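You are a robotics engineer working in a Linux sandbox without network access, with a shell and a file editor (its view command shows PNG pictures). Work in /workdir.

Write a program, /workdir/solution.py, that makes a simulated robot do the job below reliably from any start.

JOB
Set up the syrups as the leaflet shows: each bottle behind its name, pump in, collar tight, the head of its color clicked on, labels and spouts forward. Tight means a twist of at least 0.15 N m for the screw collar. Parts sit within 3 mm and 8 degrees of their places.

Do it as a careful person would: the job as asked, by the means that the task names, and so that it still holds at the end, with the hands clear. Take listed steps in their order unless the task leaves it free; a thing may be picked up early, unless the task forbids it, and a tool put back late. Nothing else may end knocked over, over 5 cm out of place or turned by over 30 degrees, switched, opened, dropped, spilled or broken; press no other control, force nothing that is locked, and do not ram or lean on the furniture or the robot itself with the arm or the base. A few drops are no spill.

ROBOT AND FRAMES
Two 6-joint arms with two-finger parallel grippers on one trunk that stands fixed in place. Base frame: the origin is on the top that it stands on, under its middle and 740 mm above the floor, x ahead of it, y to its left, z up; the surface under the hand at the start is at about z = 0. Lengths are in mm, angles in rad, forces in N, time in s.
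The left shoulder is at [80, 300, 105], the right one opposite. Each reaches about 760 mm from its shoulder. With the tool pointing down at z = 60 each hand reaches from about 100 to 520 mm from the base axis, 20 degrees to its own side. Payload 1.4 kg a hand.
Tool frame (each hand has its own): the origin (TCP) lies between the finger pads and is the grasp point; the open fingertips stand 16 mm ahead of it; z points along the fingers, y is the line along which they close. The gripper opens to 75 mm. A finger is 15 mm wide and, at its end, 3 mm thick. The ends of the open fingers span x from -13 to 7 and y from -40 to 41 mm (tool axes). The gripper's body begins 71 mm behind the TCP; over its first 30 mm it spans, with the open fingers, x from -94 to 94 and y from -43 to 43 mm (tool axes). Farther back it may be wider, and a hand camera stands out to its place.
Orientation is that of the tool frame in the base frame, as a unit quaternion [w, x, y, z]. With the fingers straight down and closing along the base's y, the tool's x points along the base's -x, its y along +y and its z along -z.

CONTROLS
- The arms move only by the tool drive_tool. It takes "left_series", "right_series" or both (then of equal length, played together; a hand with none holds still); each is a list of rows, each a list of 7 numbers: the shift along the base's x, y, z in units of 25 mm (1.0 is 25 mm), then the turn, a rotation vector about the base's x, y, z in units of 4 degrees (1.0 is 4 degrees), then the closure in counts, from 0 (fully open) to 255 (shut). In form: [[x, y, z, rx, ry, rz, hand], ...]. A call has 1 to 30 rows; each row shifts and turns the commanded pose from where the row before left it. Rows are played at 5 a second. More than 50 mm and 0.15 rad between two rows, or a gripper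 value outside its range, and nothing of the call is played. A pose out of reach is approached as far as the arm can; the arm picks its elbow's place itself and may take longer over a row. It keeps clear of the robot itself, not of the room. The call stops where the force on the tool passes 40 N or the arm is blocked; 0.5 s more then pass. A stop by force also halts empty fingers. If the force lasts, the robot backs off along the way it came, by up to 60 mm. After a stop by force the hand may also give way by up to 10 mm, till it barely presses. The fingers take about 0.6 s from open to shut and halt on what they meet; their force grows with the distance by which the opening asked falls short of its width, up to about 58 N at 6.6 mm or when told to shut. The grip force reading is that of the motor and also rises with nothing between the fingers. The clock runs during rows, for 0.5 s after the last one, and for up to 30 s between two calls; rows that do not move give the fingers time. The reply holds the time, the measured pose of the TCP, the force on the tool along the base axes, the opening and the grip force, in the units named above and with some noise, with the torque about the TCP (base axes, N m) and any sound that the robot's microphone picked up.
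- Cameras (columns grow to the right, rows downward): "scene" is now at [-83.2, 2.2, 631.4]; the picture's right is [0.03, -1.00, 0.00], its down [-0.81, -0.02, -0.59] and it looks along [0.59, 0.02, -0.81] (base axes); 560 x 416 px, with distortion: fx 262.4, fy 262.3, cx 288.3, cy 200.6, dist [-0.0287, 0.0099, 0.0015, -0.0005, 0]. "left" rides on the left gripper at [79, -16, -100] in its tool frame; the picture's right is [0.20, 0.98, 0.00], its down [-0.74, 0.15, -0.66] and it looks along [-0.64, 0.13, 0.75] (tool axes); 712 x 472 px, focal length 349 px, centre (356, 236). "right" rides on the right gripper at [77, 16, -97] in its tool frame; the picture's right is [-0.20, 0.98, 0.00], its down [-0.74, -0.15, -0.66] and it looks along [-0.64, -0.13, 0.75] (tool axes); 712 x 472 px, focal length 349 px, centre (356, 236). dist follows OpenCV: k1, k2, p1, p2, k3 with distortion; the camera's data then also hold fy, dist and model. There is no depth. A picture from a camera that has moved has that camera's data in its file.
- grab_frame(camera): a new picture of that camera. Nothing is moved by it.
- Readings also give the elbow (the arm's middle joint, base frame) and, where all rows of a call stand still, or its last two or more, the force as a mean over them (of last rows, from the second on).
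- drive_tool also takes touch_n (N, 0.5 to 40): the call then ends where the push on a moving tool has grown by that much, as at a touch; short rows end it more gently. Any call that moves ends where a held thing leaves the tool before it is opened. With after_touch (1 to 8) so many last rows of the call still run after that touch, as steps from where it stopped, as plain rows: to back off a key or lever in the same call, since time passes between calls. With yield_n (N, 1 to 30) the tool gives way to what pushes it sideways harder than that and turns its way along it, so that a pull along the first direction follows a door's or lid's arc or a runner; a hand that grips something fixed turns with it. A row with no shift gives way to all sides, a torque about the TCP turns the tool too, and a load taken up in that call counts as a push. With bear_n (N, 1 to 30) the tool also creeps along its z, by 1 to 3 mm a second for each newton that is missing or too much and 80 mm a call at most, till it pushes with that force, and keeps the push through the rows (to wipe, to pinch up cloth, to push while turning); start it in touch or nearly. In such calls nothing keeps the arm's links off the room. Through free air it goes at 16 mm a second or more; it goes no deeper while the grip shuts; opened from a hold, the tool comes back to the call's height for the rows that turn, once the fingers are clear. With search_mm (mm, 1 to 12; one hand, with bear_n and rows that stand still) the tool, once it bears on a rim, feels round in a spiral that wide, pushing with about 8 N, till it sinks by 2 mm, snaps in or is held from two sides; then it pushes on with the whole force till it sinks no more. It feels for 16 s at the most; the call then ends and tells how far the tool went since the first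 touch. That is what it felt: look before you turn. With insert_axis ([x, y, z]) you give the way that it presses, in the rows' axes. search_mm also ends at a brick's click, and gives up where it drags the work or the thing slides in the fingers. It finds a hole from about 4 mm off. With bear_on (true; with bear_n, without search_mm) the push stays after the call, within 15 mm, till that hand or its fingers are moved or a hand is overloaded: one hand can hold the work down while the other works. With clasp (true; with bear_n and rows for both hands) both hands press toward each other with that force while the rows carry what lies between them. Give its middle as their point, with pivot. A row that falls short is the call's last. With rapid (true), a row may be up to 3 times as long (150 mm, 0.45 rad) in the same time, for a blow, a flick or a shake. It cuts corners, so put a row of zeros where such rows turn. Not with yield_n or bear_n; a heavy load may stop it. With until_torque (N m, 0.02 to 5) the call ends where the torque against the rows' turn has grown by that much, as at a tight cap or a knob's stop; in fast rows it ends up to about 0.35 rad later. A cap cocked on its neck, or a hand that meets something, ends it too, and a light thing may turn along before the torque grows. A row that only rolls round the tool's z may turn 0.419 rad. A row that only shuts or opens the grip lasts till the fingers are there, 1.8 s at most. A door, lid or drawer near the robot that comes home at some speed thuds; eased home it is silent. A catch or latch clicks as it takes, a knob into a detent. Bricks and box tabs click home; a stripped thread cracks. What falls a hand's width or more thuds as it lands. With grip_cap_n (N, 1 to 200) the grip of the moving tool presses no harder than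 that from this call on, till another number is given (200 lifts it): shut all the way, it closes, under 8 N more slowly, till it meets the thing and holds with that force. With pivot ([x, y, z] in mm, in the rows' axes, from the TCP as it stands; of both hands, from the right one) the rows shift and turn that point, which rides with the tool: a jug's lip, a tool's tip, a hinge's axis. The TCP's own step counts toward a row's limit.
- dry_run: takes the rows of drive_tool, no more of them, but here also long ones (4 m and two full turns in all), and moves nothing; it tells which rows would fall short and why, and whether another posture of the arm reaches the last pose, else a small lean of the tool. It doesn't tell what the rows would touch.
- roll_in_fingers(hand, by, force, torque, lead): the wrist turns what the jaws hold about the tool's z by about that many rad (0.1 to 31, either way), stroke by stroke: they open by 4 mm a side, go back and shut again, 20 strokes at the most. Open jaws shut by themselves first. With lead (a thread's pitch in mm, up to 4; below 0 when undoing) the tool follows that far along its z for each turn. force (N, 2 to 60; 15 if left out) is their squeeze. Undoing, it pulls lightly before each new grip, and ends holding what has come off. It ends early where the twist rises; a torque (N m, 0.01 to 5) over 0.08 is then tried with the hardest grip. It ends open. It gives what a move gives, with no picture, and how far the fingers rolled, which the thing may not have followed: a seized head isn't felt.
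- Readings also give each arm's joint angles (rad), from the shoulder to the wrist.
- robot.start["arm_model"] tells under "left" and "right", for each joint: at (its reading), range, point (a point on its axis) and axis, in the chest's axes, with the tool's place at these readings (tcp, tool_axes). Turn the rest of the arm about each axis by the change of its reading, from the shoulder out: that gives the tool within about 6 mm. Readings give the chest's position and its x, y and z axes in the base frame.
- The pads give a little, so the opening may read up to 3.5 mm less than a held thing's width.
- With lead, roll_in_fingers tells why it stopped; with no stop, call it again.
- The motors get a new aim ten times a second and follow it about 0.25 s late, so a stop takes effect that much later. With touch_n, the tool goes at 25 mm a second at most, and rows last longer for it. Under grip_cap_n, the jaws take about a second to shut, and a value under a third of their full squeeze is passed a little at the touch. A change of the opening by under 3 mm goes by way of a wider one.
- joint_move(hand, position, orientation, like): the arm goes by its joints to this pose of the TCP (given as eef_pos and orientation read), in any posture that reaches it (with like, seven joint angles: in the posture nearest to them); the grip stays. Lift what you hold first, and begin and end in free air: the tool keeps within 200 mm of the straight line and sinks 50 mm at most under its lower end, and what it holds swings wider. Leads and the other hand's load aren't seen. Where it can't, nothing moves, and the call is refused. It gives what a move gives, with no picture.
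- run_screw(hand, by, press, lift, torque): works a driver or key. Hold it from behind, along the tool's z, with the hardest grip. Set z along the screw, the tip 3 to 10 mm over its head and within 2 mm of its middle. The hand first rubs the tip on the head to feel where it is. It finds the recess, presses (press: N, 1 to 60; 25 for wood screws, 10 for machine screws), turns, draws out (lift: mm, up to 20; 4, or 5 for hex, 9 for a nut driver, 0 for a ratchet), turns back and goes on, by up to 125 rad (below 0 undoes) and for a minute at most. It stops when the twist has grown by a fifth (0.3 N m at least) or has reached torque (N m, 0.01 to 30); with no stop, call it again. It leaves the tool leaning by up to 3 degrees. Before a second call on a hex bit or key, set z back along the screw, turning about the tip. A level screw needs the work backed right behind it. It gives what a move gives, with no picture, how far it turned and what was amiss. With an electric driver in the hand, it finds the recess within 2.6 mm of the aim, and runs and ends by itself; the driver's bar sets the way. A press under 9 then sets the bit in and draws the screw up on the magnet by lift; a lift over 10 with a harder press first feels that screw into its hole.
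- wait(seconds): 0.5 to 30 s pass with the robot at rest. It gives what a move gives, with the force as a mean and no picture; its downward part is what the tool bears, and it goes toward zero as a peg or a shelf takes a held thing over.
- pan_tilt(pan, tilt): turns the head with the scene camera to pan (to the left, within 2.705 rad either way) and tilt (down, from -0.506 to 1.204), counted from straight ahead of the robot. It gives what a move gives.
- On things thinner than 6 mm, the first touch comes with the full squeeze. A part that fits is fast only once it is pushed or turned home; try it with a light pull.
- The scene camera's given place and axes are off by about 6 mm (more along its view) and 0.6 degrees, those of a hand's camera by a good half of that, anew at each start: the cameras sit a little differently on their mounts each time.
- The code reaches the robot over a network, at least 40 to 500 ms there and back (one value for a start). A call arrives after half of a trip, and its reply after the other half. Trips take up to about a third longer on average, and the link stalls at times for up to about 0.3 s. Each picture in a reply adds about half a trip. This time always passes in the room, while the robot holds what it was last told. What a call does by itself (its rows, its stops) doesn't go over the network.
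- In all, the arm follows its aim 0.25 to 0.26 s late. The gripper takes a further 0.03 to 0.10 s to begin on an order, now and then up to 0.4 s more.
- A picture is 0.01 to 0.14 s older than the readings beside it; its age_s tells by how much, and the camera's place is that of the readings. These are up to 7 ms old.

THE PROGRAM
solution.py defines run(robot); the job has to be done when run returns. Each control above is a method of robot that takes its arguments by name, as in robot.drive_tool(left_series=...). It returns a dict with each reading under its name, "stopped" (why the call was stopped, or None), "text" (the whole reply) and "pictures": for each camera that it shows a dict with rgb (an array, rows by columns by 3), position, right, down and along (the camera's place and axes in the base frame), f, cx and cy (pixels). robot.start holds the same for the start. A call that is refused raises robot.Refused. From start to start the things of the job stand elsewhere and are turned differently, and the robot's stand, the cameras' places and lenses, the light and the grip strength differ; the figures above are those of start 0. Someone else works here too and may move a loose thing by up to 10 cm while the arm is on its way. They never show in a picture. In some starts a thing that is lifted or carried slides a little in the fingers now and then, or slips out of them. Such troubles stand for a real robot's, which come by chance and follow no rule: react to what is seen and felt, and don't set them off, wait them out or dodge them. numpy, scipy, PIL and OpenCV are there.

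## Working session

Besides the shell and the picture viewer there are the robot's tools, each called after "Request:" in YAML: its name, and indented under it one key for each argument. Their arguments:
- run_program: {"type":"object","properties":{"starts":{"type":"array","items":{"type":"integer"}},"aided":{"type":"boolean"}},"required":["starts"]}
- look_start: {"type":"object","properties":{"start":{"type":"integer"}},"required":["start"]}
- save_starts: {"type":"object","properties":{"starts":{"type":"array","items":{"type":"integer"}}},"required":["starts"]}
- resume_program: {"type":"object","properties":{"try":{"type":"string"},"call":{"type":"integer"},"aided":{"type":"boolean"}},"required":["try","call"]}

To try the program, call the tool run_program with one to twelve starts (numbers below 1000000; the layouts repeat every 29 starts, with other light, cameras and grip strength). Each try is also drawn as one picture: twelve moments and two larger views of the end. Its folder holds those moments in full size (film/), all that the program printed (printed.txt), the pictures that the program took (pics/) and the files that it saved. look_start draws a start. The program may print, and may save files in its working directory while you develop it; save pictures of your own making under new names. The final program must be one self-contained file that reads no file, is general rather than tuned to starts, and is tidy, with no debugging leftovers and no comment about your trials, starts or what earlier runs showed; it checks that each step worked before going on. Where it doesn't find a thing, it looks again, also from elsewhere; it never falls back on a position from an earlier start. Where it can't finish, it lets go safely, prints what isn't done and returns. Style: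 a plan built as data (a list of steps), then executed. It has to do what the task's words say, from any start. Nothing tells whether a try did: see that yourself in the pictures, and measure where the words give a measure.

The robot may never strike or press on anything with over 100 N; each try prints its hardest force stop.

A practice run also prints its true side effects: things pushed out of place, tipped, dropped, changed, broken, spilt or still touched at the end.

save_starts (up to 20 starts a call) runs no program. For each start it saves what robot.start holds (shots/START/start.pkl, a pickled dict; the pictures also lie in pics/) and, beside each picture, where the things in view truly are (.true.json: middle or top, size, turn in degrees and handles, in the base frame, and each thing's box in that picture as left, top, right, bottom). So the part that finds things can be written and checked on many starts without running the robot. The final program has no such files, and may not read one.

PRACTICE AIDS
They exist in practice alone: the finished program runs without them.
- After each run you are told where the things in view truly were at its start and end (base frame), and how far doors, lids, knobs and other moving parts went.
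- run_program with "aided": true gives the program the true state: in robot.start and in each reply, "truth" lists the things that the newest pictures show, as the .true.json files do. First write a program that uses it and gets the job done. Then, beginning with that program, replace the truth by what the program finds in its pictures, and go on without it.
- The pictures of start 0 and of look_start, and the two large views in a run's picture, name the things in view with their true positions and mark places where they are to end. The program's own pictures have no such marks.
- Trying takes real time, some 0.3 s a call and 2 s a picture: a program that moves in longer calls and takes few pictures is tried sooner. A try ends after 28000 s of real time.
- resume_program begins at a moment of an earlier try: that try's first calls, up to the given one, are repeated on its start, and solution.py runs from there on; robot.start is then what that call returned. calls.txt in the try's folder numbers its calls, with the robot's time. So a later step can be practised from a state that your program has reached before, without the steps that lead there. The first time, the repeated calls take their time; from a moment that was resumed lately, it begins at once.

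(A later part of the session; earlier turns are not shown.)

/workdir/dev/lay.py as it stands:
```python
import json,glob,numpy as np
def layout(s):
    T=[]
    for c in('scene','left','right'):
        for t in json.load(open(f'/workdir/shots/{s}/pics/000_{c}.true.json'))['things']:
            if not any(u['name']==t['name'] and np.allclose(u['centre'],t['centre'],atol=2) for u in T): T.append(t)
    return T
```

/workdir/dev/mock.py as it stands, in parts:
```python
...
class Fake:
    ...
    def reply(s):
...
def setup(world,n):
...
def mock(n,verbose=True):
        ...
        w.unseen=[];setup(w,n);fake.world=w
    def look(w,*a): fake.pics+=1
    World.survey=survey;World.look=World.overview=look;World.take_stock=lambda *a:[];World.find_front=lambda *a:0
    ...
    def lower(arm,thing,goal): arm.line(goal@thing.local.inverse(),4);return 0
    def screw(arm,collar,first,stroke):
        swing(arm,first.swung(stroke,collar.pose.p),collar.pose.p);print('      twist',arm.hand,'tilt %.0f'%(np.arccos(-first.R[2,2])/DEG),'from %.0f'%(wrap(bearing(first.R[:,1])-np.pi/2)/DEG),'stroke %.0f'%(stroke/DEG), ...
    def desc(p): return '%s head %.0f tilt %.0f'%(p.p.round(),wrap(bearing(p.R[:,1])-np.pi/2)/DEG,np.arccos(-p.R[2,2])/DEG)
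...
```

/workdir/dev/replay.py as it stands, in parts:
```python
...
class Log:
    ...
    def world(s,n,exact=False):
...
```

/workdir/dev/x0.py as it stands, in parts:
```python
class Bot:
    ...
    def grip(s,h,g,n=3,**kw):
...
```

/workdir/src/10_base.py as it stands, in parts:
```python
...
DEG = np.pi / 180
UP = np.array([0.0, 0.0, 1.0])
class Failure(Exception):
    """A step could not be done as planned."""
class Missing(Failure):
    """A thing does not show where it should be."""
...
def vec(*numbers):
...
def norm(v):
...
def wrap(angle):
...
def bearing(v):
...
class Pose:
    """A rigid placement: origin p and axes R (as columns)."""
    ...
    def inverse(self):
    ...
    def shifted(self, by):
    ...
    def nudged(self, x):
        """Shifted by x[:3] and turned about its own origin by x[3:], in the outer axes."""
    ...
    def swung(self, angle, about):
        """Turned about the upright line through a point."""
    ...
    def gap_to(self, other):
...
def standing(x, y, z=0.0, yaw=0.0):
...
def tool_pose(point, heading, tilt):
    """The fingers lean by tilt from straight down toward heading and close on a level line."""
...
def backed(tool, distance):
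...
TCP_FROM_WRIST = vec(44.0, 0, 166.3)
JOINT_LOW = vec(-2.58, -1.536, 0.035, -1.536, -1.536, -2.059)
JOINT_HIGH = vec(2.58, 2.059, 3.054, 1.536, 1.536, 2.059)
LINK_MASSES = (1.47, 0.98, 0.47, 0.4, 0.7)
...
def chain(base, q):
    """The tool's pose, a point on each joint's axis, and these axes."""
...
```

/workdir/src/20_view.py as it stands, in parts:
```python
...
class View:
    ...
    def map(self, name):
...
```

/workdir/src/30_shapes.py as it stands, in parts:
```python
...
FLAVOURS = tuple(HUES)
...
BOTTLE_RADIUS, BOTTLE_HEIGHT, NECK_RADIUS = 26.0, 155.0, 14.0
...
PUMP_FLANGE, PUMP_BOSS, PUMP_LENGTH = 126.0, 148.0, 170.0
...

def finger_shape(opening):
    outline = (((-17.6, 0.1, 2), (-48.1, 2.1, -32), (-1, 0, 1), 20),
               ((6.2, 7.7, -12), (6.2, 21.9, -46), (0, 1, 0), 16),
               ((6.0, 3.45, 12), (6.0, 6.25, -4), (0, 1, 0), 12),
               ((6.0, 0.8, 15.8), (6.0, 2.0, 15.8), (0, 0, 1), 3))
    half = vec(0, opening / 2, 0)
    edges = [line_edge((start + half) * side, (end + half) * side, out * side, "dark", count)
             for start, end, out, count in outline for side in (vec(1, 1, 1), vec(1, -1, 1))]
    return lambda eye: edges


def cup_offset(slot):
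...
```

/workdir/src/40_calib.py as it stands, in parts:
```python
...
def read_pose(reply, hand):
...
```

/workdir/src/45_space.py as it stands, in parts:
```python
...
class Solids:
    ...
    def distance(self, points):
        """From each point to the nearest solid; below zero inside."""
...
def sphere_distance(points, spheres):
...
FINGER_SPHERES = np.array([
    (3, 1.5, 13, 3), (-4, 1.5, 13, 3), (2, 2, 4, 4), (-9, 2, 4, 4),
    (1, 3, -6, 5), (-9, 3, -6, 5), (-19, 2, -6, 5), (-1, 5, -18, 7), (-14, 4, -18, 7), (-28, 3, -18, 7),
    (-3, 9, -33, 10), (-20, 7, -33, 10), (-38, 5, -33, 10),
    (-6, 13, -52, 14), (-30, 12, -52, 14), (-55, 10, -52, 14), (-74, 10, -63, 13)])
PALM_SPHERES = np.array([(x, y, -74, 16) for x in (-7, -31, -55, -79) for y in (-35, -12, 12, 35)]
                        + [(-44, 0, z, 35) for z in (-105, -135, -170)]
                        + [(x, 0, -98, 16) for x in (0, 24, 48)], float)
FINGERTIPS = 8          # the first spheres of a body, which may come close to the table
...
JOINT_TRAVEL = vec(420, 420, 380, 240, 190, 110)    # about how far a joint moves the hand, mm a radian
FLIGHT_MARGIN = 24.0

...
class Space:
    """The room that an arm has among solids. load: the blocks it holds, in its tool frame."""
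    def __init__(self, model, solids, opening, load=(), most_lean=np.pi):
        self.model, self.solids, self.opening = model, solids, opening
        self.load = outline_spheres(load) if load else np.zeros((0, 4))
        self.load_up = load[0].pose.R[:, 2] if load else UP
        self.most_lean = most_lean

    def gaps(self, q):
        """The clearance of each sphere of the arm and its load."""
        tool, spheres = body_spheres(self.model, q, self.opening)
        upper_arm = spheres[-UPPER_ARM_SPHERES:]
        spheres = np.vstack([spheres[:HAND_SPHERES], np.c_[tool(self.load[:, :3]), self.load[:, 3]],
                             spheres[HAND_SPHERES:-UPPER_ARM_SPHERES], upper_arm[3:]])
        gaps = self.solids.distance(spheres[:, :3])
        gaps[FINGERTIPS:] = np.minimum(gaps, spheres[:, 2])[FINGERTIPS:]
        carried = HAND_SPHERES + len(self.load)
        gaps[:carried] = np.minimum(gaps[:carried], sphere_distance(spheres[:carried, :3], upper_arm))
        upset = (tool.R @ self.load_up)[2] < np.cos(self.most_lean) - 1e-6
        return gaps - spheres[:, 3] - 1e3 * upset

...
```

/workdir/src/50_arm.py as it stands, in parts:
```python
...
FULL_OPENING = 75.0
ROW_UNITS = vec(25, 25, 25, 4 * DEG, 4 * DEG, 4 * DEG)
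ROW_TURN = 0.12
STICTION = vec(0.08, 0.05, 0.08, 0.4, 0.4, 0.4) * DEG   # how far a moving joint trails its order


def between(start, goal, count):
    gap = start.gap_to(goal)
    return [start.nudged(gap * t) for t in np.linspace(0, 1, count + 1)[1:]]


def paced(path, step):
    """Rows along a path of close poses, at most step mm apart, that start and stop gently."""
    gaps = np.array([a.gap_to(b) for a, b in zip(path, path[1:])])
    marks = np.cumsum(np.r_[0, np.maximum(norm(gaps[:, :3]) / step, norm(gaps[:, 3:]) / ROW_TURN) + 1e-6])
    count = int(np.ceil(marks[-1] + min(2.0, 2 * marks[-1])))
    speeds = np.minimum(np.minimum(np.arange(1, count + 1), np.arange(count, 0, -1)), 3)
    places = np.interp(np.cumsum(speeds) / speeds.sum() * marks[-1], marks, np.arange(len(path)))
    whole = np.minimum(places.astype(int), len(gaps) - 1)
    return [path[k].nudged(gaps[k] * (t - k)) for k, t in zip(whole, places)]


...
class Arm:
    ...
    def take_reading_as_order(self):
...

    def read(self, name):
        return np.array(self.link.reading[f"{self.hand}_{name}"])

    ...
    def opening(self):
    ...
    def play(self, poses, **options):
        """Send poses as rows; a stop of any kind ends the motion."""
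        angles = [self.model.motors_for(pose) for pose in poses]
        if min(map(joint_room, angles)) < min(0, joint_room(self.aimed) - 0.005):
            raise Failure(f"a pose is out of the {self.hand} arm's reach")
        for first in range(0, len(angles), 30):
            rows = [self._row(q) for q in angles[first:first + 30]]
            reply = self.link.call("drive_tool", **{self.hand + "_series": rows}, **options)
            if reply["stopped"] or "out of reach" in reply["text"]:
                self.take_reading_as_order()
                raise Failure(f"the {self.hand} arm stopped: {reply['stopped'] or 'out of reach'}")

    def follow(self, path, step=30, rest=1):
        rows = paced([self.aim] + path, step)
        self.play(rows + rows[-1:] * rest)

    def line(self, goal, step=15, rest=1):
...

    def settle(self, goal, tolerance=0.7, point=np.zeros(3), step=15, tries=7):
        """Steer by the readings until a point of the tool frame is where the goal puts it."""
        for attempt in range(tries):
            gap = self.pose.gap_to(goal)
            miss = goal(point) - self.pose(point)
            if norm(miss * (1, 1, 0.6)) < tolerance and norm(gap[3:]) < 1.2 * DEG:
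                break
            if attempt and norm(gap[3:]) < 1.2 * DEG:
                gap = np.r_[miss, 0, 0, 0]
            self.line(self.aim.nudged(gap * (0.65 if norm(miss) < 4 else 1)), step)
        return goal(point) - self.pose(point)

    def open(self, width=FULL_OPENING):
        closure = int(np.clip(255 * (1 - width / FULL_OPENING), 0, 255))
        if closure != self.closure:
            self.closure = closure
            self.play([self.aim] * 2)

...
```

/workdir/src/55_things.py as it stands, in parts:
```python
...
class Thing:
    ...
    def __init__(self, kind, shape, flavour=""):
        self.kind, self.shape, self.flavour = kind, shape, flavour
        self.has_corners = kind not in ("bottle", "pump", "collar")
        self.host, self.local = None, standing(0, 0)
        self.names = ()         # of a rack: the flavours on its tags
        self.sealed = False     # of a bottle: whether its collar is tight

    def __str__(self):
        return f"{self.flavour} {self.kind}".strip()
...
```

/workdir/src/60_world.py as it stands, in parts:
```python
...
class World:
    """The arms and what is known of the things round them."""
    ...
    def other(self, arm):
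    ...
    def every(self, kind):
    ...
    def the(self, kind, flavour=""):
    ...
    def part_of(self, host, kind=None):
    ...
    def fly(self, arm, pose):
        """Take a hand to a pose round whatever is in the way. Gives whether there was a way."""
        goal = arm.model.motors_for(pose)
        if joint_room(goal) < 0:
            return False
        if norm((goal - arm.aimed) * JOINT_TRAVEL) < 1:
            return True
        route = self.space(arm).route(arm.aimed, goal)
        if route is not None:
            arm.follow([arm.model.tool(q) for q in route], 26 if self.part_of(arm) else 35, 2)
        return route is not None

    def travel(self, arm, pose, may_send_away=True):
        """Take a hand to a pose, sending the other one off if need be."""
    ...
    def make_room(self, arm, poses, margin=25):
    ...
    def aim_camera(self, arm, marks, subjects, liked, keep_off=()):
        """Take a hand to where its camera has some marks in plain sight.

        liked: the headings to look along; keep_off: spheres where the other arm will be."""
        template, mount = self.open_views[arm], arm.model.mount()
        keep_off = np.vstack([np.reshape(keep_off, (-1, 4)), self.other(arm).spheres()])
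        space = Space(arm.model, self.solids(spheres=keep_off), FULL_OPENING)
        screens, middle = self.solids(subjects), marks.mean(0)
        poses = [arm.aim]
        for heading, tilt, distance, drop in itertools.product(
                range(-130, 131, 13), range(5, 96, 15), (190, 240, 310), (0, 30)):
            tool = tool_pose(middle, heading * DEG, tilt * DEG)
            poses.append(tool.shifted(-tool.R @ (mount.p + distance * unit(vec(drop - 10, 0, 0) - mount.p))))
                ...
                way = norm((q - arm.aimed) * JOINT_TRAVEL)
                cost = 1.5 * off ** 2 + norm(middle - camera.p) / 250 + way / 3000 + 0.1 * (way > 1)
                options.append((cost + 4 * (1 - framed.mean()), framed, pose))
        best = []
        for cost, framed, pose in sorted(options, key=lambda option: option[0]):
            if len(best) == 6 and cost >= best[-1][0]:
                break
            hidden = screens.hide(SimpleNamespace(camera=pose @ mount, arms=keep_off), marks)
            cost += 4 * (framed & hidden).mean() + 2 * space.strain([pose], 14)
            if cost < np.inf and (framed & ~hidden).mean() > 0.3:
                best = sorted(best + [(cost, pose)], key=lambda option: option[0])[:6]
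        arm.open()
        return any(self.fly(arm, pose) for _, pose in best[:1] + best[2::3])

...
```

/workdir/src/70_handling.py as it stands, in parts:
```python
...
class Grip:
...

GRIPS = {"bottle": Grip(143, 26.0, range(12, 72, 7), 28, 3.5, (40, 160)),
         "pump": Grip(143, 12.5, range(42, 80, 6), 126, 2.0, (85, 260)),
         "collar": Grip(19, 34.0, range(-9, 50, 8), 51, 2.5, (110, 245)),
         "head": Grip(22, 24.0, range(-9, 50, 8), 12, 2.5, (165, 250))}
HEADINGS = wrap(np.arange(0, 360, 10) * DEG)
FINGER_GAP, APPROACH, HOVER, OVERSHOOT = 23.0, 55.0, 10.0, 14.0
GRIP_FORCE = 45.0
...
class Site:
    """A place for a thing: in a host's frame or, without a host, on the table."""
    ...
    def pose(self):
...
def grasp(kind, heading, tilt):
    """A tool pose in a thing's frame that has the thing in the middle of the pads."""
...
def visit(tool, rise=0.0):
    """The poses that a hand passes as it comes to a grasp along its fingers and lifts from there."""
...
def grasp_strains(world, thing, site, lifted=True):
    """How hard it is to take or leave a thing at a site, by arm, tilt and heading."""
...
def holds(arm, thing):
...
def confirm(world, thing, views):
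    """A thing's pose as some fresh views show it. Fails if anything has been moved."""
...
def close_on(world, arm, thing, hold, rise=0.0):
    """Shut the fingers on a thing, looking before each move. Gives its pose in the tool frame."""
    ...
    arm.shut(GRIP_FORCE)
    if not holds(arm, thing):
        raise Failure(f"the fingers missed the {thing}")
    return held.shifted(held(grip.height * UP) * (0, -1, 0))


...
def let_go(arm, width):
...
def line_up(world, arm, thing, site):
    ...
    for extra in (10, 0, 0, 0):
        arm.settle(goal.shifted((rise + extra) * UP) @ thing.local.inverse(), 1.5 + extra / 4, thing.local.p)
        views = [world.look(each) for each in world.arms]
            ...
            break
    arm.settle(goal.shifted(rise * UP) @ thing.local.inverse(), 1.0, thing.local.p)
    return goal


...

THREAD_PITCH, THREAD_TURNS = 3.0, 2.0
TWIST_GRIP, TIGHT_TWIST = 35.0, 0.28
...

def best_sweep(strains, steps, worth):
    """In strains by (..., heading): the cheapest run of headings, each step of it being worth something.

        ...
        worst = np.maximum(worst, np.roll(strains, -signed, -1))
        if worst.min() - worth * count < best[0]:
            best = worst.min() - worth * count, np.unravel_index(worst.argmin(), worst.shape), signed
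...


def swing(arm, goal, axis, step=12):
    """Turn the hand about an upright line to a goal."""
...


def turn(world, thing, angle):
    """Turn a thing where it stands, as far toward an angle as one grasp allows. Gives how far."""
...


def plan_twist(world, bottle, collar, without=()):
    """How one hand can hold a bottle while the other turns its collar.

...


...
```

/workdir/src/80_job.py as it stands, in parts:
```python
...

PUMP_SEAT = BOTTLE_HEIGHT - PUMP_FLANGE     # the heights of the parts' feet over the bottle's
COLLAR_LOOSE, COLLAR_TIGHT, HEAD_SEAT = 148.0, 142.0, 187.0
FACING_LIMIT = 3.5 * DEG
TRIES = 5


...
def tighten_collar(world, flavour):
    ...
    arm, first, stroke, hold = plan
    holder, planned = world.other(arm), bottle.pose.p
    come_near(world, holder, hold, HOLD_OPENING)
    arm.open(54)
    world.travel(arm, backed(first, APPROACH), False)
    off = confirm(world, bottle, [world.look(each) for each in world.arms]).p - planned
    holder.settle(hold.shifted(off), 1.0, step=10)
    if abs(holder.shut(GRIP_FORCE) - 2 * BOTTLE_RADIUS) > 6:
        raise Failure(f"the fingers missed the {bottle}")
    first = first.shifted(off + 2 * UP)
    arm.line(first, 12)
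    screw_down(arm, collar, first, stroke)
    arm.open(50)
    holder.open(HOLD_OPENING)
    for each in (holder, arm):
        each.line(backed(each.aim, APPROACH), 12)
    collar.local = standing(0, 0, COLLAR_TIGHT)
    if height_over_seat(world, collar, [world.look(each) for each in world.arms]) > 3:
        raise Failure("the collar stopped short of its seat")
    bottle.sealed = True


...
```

View /workdir/tmp/a.png

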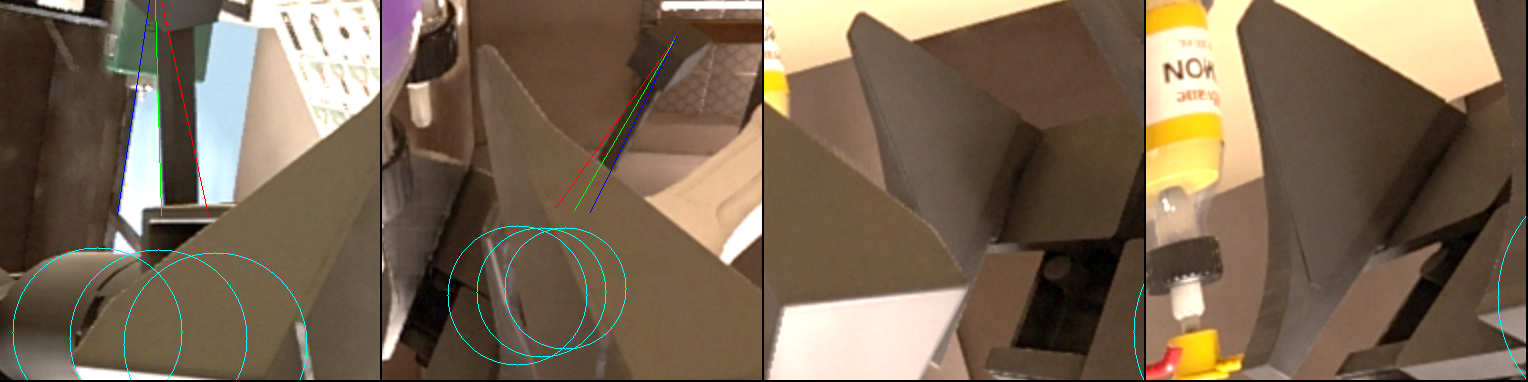

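```bash
cd /workdir; python - <<'EOF'
import re
def sub(p,a,b,c=1):
    s=open(p).read();assert s.count(a)>=1,(p,a);open(p,'w').write(s.replace(a,b) if c==0 else s.replace(a,b,c))
def span(p,a,b,new):
    s=open(p).read();i=s.index(a);j=s.index(b,i) if b else len(s);open(p,'w').write(s[:i]+new+s[j:])
open('dev/ed.py','w').write('''def sub(p,a,b,c=1):
    p=__import__('glob').glob('/workdir/src/%s*'%p)[0] if isinstance(p,int) else p
    s=open(p).read();assert s.count(a)>=1,(p,a);open(p,'w').write(s.replace(a,b) if c==0 else s.replace(a,b,c))
def span(p,a,b,new):
    p=__import__('glob').glob('/workdir/src/%s*'%p)[0] if isinstance(p,int) else p
    s=open(p).read();i=s.index(a);j=s.index(b,i) if b else len(s);open(p,'w').write(s[:i]+new+s[j:])
''')
exec(open('dev/ed.py').read())
sub(10,"JOINT_LOW = vec(-2.58, -1.536, 0.035, -1.536, -1.536, -2.059)\nJOINT_HIGH = vec(2.58, 2.059, 3.054, 1.536, 1.536, 2.059)",
"JOINT_LOW = vec(-2.58, -1.536, 0.035, -1.536, -1.43, -2.059)\nJOINT_HIGH = vec(2.58, 2.059, 3.054, 1.536, 1.43, 2.059)    # the fifth stops short of the wrist's singularity")
sub(45,"[(x, 0, -98, 16) for x in (0, 24, 48)], float)","[(0, 0, -122, 15), (28, 0, -119, 15), (56, 0, -114, 19)], float)")
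sub(45,"FLIGHT_MARGIN = 24.0","FLIGHT_MARGIN = 20.0")
sub(45,"""        gaps = self.solids.distance(spheres[:, :3])
""","""        gaps = self.solids.distance(spheres[:, :3]) - self.berths
""")
sub(45,"""        self.most_lean = most_lean
""","""        self.most_lean = most_lean
        # The farther a part lies from the fingers, the less well its place is known.
        self.berths = np.repeat([0, 3, 8, 0, 6], [2 * len(FINGER_SPHERES), len(PALM_SPHERES), 1, len(self.load), 11])
""")
span(50,"def between(","def paced(","")
sub(50,"ROW_TURN = 0.12","ROW_TURN = 0.125")
span(50,"""            if reply["stopped"] or "out of reach" in reply["text"]:""","    def follow(",'''            shortfalls = re.findall(r"short by ([\\d.]+) mm and ([\\d.]+) rad", reply["text"])
            if reply["stopped"] or any(float(mm) > 15 or float(rad) > 0.2 for mm, rad in shortfalls):
                self.take_reading_as_order()
                raise Failure(f"the {self.hand} arm stopped: {reply['stopped'] or 'out of reach'}")

''')
sub(50,"    def read(self, name):",'''    def trim_order(self):
        """The rows are relative, so their sum drifts; in free air the reading tells where it has got to."""
        gap = chain(self.model.base, self.aimed)[0].gap_to(read_pose(self.link.reading, self.hand))
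        self.order = self.order.nudged(0.25 * gap)

    def read(self, name):''')
span(50,"    def settle(","    def open(",'''    def settle(self, goal, tolerance=0.7, point=np.zeros(3), step=15, tries=7, height_tolerance=2.0):
        """Steer by the readings until a point of the tool frame is where the goal puts it."""
        for attempt in range(tries):
            gap = self.pose.gap_to(goal)
            miss = goal(point) - self.pose(point)
            straight = norm(gap[3:]) < 1.2 * DEG
            if norm(miss[:2]) < tolerance and abs(miss[2]) < height_tolerance and straight:
                break
            if norm(self.aim.p - self.pose.p) > BLOCKED_LAG + 20 * self.model.load:
                raise Failure(f"something holds the {self.hand} hand back")
            if attempt and straight:
                gap = np.r_[miss * (1, 1, abs(miss[2]) > height_tolerance / 2), 0, 0, 0]
            self.line(self.aim.nudged(gap * (0.65 if norm(miss) < 4 else 1)), step)

''')
sub(50,"STICTION =","BLOCKED_LAG = 12.0\nSTICTION =")
span(50,"    def open(","    def look(",'''    def set_opening(self, width):
        """Takes effect with the next rows. Gives whether that is a change."""
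        before, self.closure = self.closure, int(np.clip(255 * (1 - width / FULL_OPENING), 0, 255))
        return self.closure != before

    def open(self, width=FULL_OPENING):
        if self.set_opening(width):
            self.play([self.aim] * 2)

    def shut(self, force):
        self.set_opening(0)
        self.play([self.aim] * 3, grip_cap_n=force)
        return self.opening

''')
sub(60,"""        if route is not None:
            arm.follow([arm.model.tool(q) for q in route], 26 if self.part_of(arm) else 35, 2)
        return route is not None
""","""        if route is None:
            return False
        arm.follow([arm.model.tool(q) for q in route], 26 if self.part_of(arm) else 35, 2)
        if not arm.model.load:
            arm.trim_order()
        return True
""")
sub(60,"""        template, mount = self.open_views[arm]""","""        if self.part_of(arm):
            return False
        template, mount = self.open_views[arm]""")
sub(60,"space.strain([pose], 14)","space.strain([pose], 10)")
sub(70,'"collar": Grip(19,','"collar": Grip(22,')
sub(70,'"bottle": Grip(143,','"bottle": Grip(142,')
sub(70,"""    if not holds(arm, thing):
        raise Failure(f"the fingers missed the {thing}")
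    return held""","""    if not holds(arm, thing):
        let_go(arm, grip.width)
        raise Missing(thing)
    return held""")
sub(70,"1.5 + extra / 4, thing.local.p)","1.5 + extra / 4, thing.local.p,\n                   height_tolerance=4)")
sub(70,"thing.local.inverse(), 1.0, thing.local.p)","thing.local.inverse(), 1.0, thing.local.p, height_tolerance=4)")
span(70,"THREAD_PITCH, THREAD_TURNS","def best_sweep",'''FREE_THREAD, WHOLE_THREAD = 660 * DEG, 1250 * DEG     # a collar turns at least and at most so far
SPIN_GRIP, TWIST_GRIP, TIGHT_TWIST = 22.0, 35.0, 0.28
HOLD_OPENING, TWIST_OPENING = 68.0, 49.0
TWIST_DEPTH = 3.5       # how much deeper than for lifting a collar is gripped, as it will sink


''')
span(70,"def swing(","def turn(",'''def swing(arm, goal, axis, opening=None, **options):
    """Turn the hand about an upright line to a goal, after setting its fingers to an opening."""
    aim = arm.aim
    angle = wrap(bearing(goal.R[:, 1]) - bearing(aim.R[:, 1]))
    rest = aim.gap_to(goal.swung(-angle, axis))
    rows = paced([aim.nudged(t * rest).swung(t * angle, axis) for t in np.linspace(0, 1, 21)], 12)
    pause = 2 * (opening is not None and arm.set_opening(opening))
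    arm.play([aim] * pause + rows + rows[-1:], **options)


''')
span(70,"def plan_twist(",None,'''def gap_between(spheres, others):
    return (sphere_distance(spheres[:, :3], others) - spheres[:, 3]).min()


def plan_twist(world, bottle, collar, without=()):
    """How one hand can hold a bottle while the other turns its collar.

    Gives the turning arm, its first grasp, the angle of a stroke, and the other hand's pose; or None."""
    tilts, solids, front = GRIPS["collar"].tilts, world.solids(without), bottle.host.pose.yaw
    site = Site(bottle, standing(0, 0, COLLAR_LOOSE - TWIST_DEPTH))
    strains = grasp_strains(world, collar, site, lifted=False)
    best, least = None, np.inf
    for a, arm in enumerate(world.arms):
        holder = world.other(arm)
        space = Space(holder.model, solids, HOLD_OPENING)
        grasps = {(t, h): site.pose @ grasp("collar", HEADINGS[h], tilts[t])
                  for t, h in np.argwhere(strains[a] < np.inf)}
        bodies = {index: np.vstack([arm.spheres(pose, TWIST_OPENING) for pose in visit(tool)[:2]])
                  for index, tool in grasps.items()}
        for heading, tilt, height in itertools.product(range(-96, 97, 8), (76, 83, 90, 95), (86, 101)):
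            hold = tool_pose(bottle.pose(height * UP), front + heading * DEG, tilt * DEG)
            hold = backed(hold, 2)
            strain = space.strain([hold, backed(hold, HOLD_APPROACH), backed(hold, HOLD_APPROACH / 2)])
            if strain == np.inf:
                continue
            spheres, beside = holder.spheres(hold, 54), strains[a].copy()
            for index, body in bodies.items():
                gap = gap_between(body, spheres)
                beside[index] += 4 * np.exp(-gap / 6) if gap > 9 else np.inf
            cost, index, steps = best_sweep(beside, -12, 0.2, 3)
            if cost + strain < least:
                best, least = (arm, grasps[index], steps * 10 * DEG, hold), cost + strain
    return best


def screw_down(arm, collar, first, stroke):
    """Spin a collar down in whole strokes, then in short steps until it takes a firm twist from two grips."""
    axis, lead, idle = collar.pose.p, arm.aim.p - arm.pose.p, []

    def twist(angle, force):
        swing(arm, first.swung(angle, axis).shifted(lead / 2), axis, 0, grip_cap_n=force)
        if not holds(arm, collar):
            raise Missing(collar)
        idle.append(arm.read("ft_torque")[2])
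        return idle[-1] - np.clip(np.median(idle), 0.05, 0.2) > TIGHT_TWIST

    firm = False
    while collar.screwed < WHOLE_THREAD:
        was_firm, angle = firm, 0.0
        steps = [stroke] if collar.screwed - stroke < FREE_THREAD and not firm else (
            [-5 * DEG] * 5 if firm else [stroke / round(stroke / (-11 * DEG))] * round(stroke / (-11 * DEG)))
        for step in steps:
            angle, collar.screwed = angle + step, collar.screwed - step
            firm = twist(angle, SPIN_GRIP if step == stroke else TWIST_GRIP)
            if firm:
                break
        swing(arm, first.shifted(lead), axis, TWIST_OPENING)
        if firm and was_firm:
            return
        miss = first.p - arm.pose.p
        lead = np.clip(lead + 0.5 * miss, -6, 6)
        if norm(miss) > 3.5:
            arm.line(first.shifted(lead))
    raise Failure("the collar turns without getting tight")


''')
sub(70,"HOLD_OPENING, TWIST_OPENING = 68.0, 49.0","HOLD_OPENING, HOLD_APPROACH, TWIST_OPENING = 68.0, 42.0, 49.0")
sub(70,"def best_sweep(strains, steps, worth):","def best_sweep(strains, steps, worth, fewest=1):")
sub(70,"        if worst.min() - worth * count < best[0]:","        if count >= fewest and worst.min() - worth * count < best[0]:")
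span(80,"PUMP_SEAT =","FACING_LIMIT","")
sub(30,"\n\ndef finger_shape","PUMP_SEAT = BOTTLE_HEIGHT - PUMP_FLANGE     # the heights of the parts' feet over the bottle's\nCOLLAR_LOOSE, COLLAR_TIGHT, HEAD_SEAT = 148.0, 142.0, 187.0\n\n\ndef finger_shape")
sub(55,"        self.sealed = False     # of a bottle: whether its collar is tight\n","        self.sealed = False     # of a bottle: whether its collar is tight\n        self.screwed = 0.0      # of a collar: how far it has been turned\n")
span(80,"    holder, planned = world.other(arm)","    collar.local = standing(0, 0, COLLAR_TIGHT)",'''    holder, planned = world.other(arm), bottle.pose.p
    world.make_room(holder, [hold])
    holder.open(HOLD_OPENING)
    world.travel(holder, backed(hold, HOLD_APPROACH))
    holder.settle(hold.shifted(confirm(world, bottle, [world.look(holder)]).p - planned), 1.2, step=10)
    if abs(holder.shut(GRIP_FORCE) - 2 * BOTTLE_RADIUS) > 6:
        raise Missing(bottle)
    arm.open(TWIST_OPENING)
    world.travel(arm, backed(first, APPROACH), False)
    off = confirm(world, bottle, [world.look(each) for each in world.arms]).p - planned
    first = first.shifted(off * (1, 1, 0))
    arm.settle(first, 1.5, step=12)
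    screw_down(arm, collar, first, stroke)
    arm.line(backed(arm.aim, APPROACH), 12)
    world.make_room(holder, [backed(hold, HOLD_APPROACH)], 10)
    holder.open(HOLD_OPENING)
    holder.line(backed(holder.aim, HOLD_APPROACH), 12)
''')
EOF
sed -i 's/def screw(arm,collar,first,stroke):/def screw(arm,collar,first,stroke):\n        swing(arm,first.swung(stroke,collar.pose.p),collar.pose.p);swing(arm,first,collar.pose.p)/; s/^        swing(arm,first.swung(stroke,collar.pose.p),collar.pose.p);print/        print/' dev/mock.py
cat > tmp/tw.py <<'EOF'
import sys;A=sys.argv[1:];sys.argv=sys.argv[:1]
exec(open('/workdir/dev/mock.py').read())
def assembled(n):
    fake=Fake(n);w=World(fake);w.unseen=[];setup(w,n);r=w.the('rack')
    for k,(f,p,c) in enumerate(zip(FLAVOURS,w.every('pump'),w.every('collar'))):
        b=w.the('bottle',f);b.host=r;b.local=Pose(cup_offset(k)+16*UP);p.host=c.host=b;p.local=standing(0,0,PUMP_SEAT);c.local=standing(0,0,COLLAR_LOOSE)
    return w
def d(p): return 'h%.0f t%.0f'%(wrap(bearing(p.R[:,1])-np.pi/2)/DEG,np.arccos(-p.R[2,2])/DEG)
for n in map(int,A):
    w=assembled(n);o=[]
    for f in FLAVOURS:
        b=w.the('bottle',f);c=w.part_of(b,'collar');r=plan_twist(w,b,c);m=''
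        if not r: r=plan_twist(w,b,c,w.every('head'));m='*'
        o.append(m+('NONE' if not r else '%s %s %.0f/%s z%.0f'%(r[0].hand[0],d(r[1]),r[2]/DEG,d(r[3]),r[3].p[2])))
    print(n,w.the('rack').pose.p[:2].round(),' | '.join(o),flush=True)
EOF
export OMP_NUM_THREADS=1; time ( python tmp/tw.py $(seq 0 2 28) > tmp/t0 2>&1 & python tmp/tw.py $(seq 1 2 28) > tmp/t1 2>&1; wait ); sort -k2,2 tmp/t0 tmp/t1
```

```text
11 [ 280. -150.] r h90 t31 -80/h-88 t90 z117 | *r h80 t39 -60/h-16 t90 z117 | *r h60 t31 -50/h-16 t95 z117 | *r h40 t39 -30/h-16 t95 z117
16 [ 369. -143.] r h80 t39 -80/h-80 t90 z117 | r h80 t39 -60/h-16 t90 z117 | *r h70 t39 -50/h-8 t95 z117 | *r h50 t39 -30/h-8 t95 z117
9 [ 376. -145.] r h80 t39 -80/h-80 t90 z117 | *r h80 t39 -50/h-8 t90 z117 | r h60 t31 -50/h-16 t95 z117 | r h60 t47 -30/h-8 t90 z102
6 [278. -47.] r h80 t39 -60/h-80 t83 z102 | *l h-20 t39 -80/h16 t90 z117 | *r h90 t39 -70/h-16 t90 z117 | l h-50 t39 -30/h56 t83 z117
4 [281.  58.] r h80 t39 -30/h-56 t83 z117 | *l h-20 t39 -70/h16 t90 z117 | *r h100 t39 -80/h-16 t90 z117 | l h-20 t39 -60/h80 t83 z102
20 [282. -42.] r h80 t39 -60/h-80 t83 z102 | *l h-20 t39 -80/h16 t90 z117 | *r h90 t39 -70/h-16 t90 z117 | l h-50 t39 -30/h56 t83 z117
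12 [286.  17.] r h80 t39 -50/h-64 t83 z102 | *l h-20 t39 -70/h16 t90 z117 | *r h100 t39 -80/h-16 t90 z117 | r h90 t39 -70/h-16 t90 z117
17 [326. -86.] r h80 t39 -70/h-80 t90 z117 | *l h-30 t39 -70/h8 t90 z117 | *r h80 t39 -60/h-16 t90 z117 | l h-40 t47 -40/h48 t83 z102
19 [330. -38.] r h80 t39 -70/h-72 t90 z117 | *l h-30 t39 -70/h8 t90 z117 | *r h90 t39 -70/h-16 t90 z117 | r h70 t39 -50/h-16 t90 z117
5 [331. -47.] r h80 t39 -70/h-72 t90 z117 | l h-30 t39 -70/h8 t90 z117 | *r h90 t39 -70/h-16 t90 z117 | l h-30 t47 -50/h56 t83 z102
23 [332. -36.] l h-29 t39 -60/h9 t90 z117 | r h81 t31 -30/h1 t83 z102 | *r h91 t39 -70/h-15 t90 z117 | l h-29 t47 -50/h65 t83 z102
2 [334.  62.] *l h-20 t39 -50/h16 t90 z117 | l h-20 t39 -60/h16 t90 z117 | *r h100 t39 -70/h-8 t90 z117 | l h-10 t39 -70/h72 t90 z117
0 [337.  10.] r h80 t47 -50/h-64 t83 z102 | *l h-30 t39 -60/h8 t90 z117 | l h-20 t39 -60/h16 t90 z117 | l h-10 t47 -70/h72 t90 z117
24 [337. -42.] r h79 t39 -70/h-73 t90 z117 | r h79 t39 -60/h-17 t90 z117 | *r h89 t39 -70/h-17 t90 z117 | l h-31 t47 -50/h63 t83 z102
3 [371. -94.] r h80 t39 -80/h-80 t90 z117 | r h80 t39 -40/h0 t90 z117 | *r h80 t39 -60/h-8 t95 z117 | r h60 t39 -40/h-16 t95 z117
25 [375.  56.] r h80 t47 -50/h-56 t90 z117 | *l h-30 t39 -50/h8 t90 z117 | r h90 t39 -50/h-0 t83 z102 | l h-10 t39 -70/h72 t90 z117
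27 [375. -46.] r h80 t39 -70/h-72 t90 z117 | *l h-30 t39 -60/h8 t90 z117 | *r h80 t39 -50/h-8 t90 z117 | r h70 t39 -50/h-8 t95 z117
7 [375. -76.] r h80 t39 -70/h-72 t90 z117 | *l h-30 t39 -60/h8 t90 z117 | *r h80 t39 -50/h-8 t90 z117 | l h-40 t47 -30/h56 t83 z102
13 [376.  66.] l h-29 t39 -40/h9 t90 z117 | r h81 t39 -40/h1 t90 z117 | l h-39 t39 -40/h1 t90 z117 | l h-9 t39 -70/h73 t90 z117
8 [381. -45.] r h80 t39 -70/h-72 t90 z117 | *l h-30 t39 -60/h8 t90 z117 | *r h80 t39 -50/h-8 t90 z117 | l h-30 t47 -40/h56 t90 z117
28 [382.   6.] r h80 t47 -60/h-64 t90 z117 | l h-50 t31 -30/h-8 t83 z102 | r h90 t39 -60/h-8 t90 z117 | l h-10 t47 -70/h64 t90 z117
1 [384. -46.] r h80 t39 -70/h-72 t90 z117 | l h-50 t39 -40/h-8 t90 z117 | *r h80 t39 -50/h-8 t90 z117 | l h-30 t47 -50/h56 t90 z117
18 [384. -36.] r h80 t47 -70/h-64 t90 z117 | l h-50 t39 -40/h-8 t83 z102 | l h-30 t39 -50/h8 t90 z117 | l h-20 t47 -60/h56 t90 z117
10 [385. -44.] r h79 t39 -70/h-73 t90 z117 | r h79 t39 -60/h-17 t90 z117 | r h79 t39 -40/h-1 t90 z117 | l h-31 t47 -40/h55 t90 z117
26 [385. -43.] r h80 t39 -70/h-72 t90 z117 | l h-30 t39 -60/h8 t90 z117 | *r h80 t39 -50/h-8 t90 z117 | l h-30 t47 -50/h56 t90 z117
15 [387. -44.] r h80 t39 -70/h-72 t90 z117 | *l h-30 t39 -60/h8 t90 z117 | *r h80 t39 -50/h-8 t90 z117 | r h70 t47 -40/h-8 t95 z117
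14 [392. -43.] r h80 t47 -70/h-64 t90 z117 | l h-30 t39 -60/h8 t90 z117 | l h-50 t39 -30/h-8 t90 z117 | l h-30 t47 -50/h56 t90 z117
22 [393.  13.] r h79 t47 -60/h-57 t90 z117 | *r h79 t39 -50/h-9 t90 z117 | r h89 t39 -60/h-9 t90 z117 | l h-11 t47 -70/h63 t90 z117
21 [394. -31.] r h81 t47 -70/h-63 t90 z117 | *l h-29 t39 -60/h9 t90 z117 | l h-29 t39 -50/h9 t90 z117 | l h-19 t47 -60/h57 t90 z117
real	1m0.887s
user	1m59.255s
sys	0m0.245s
```

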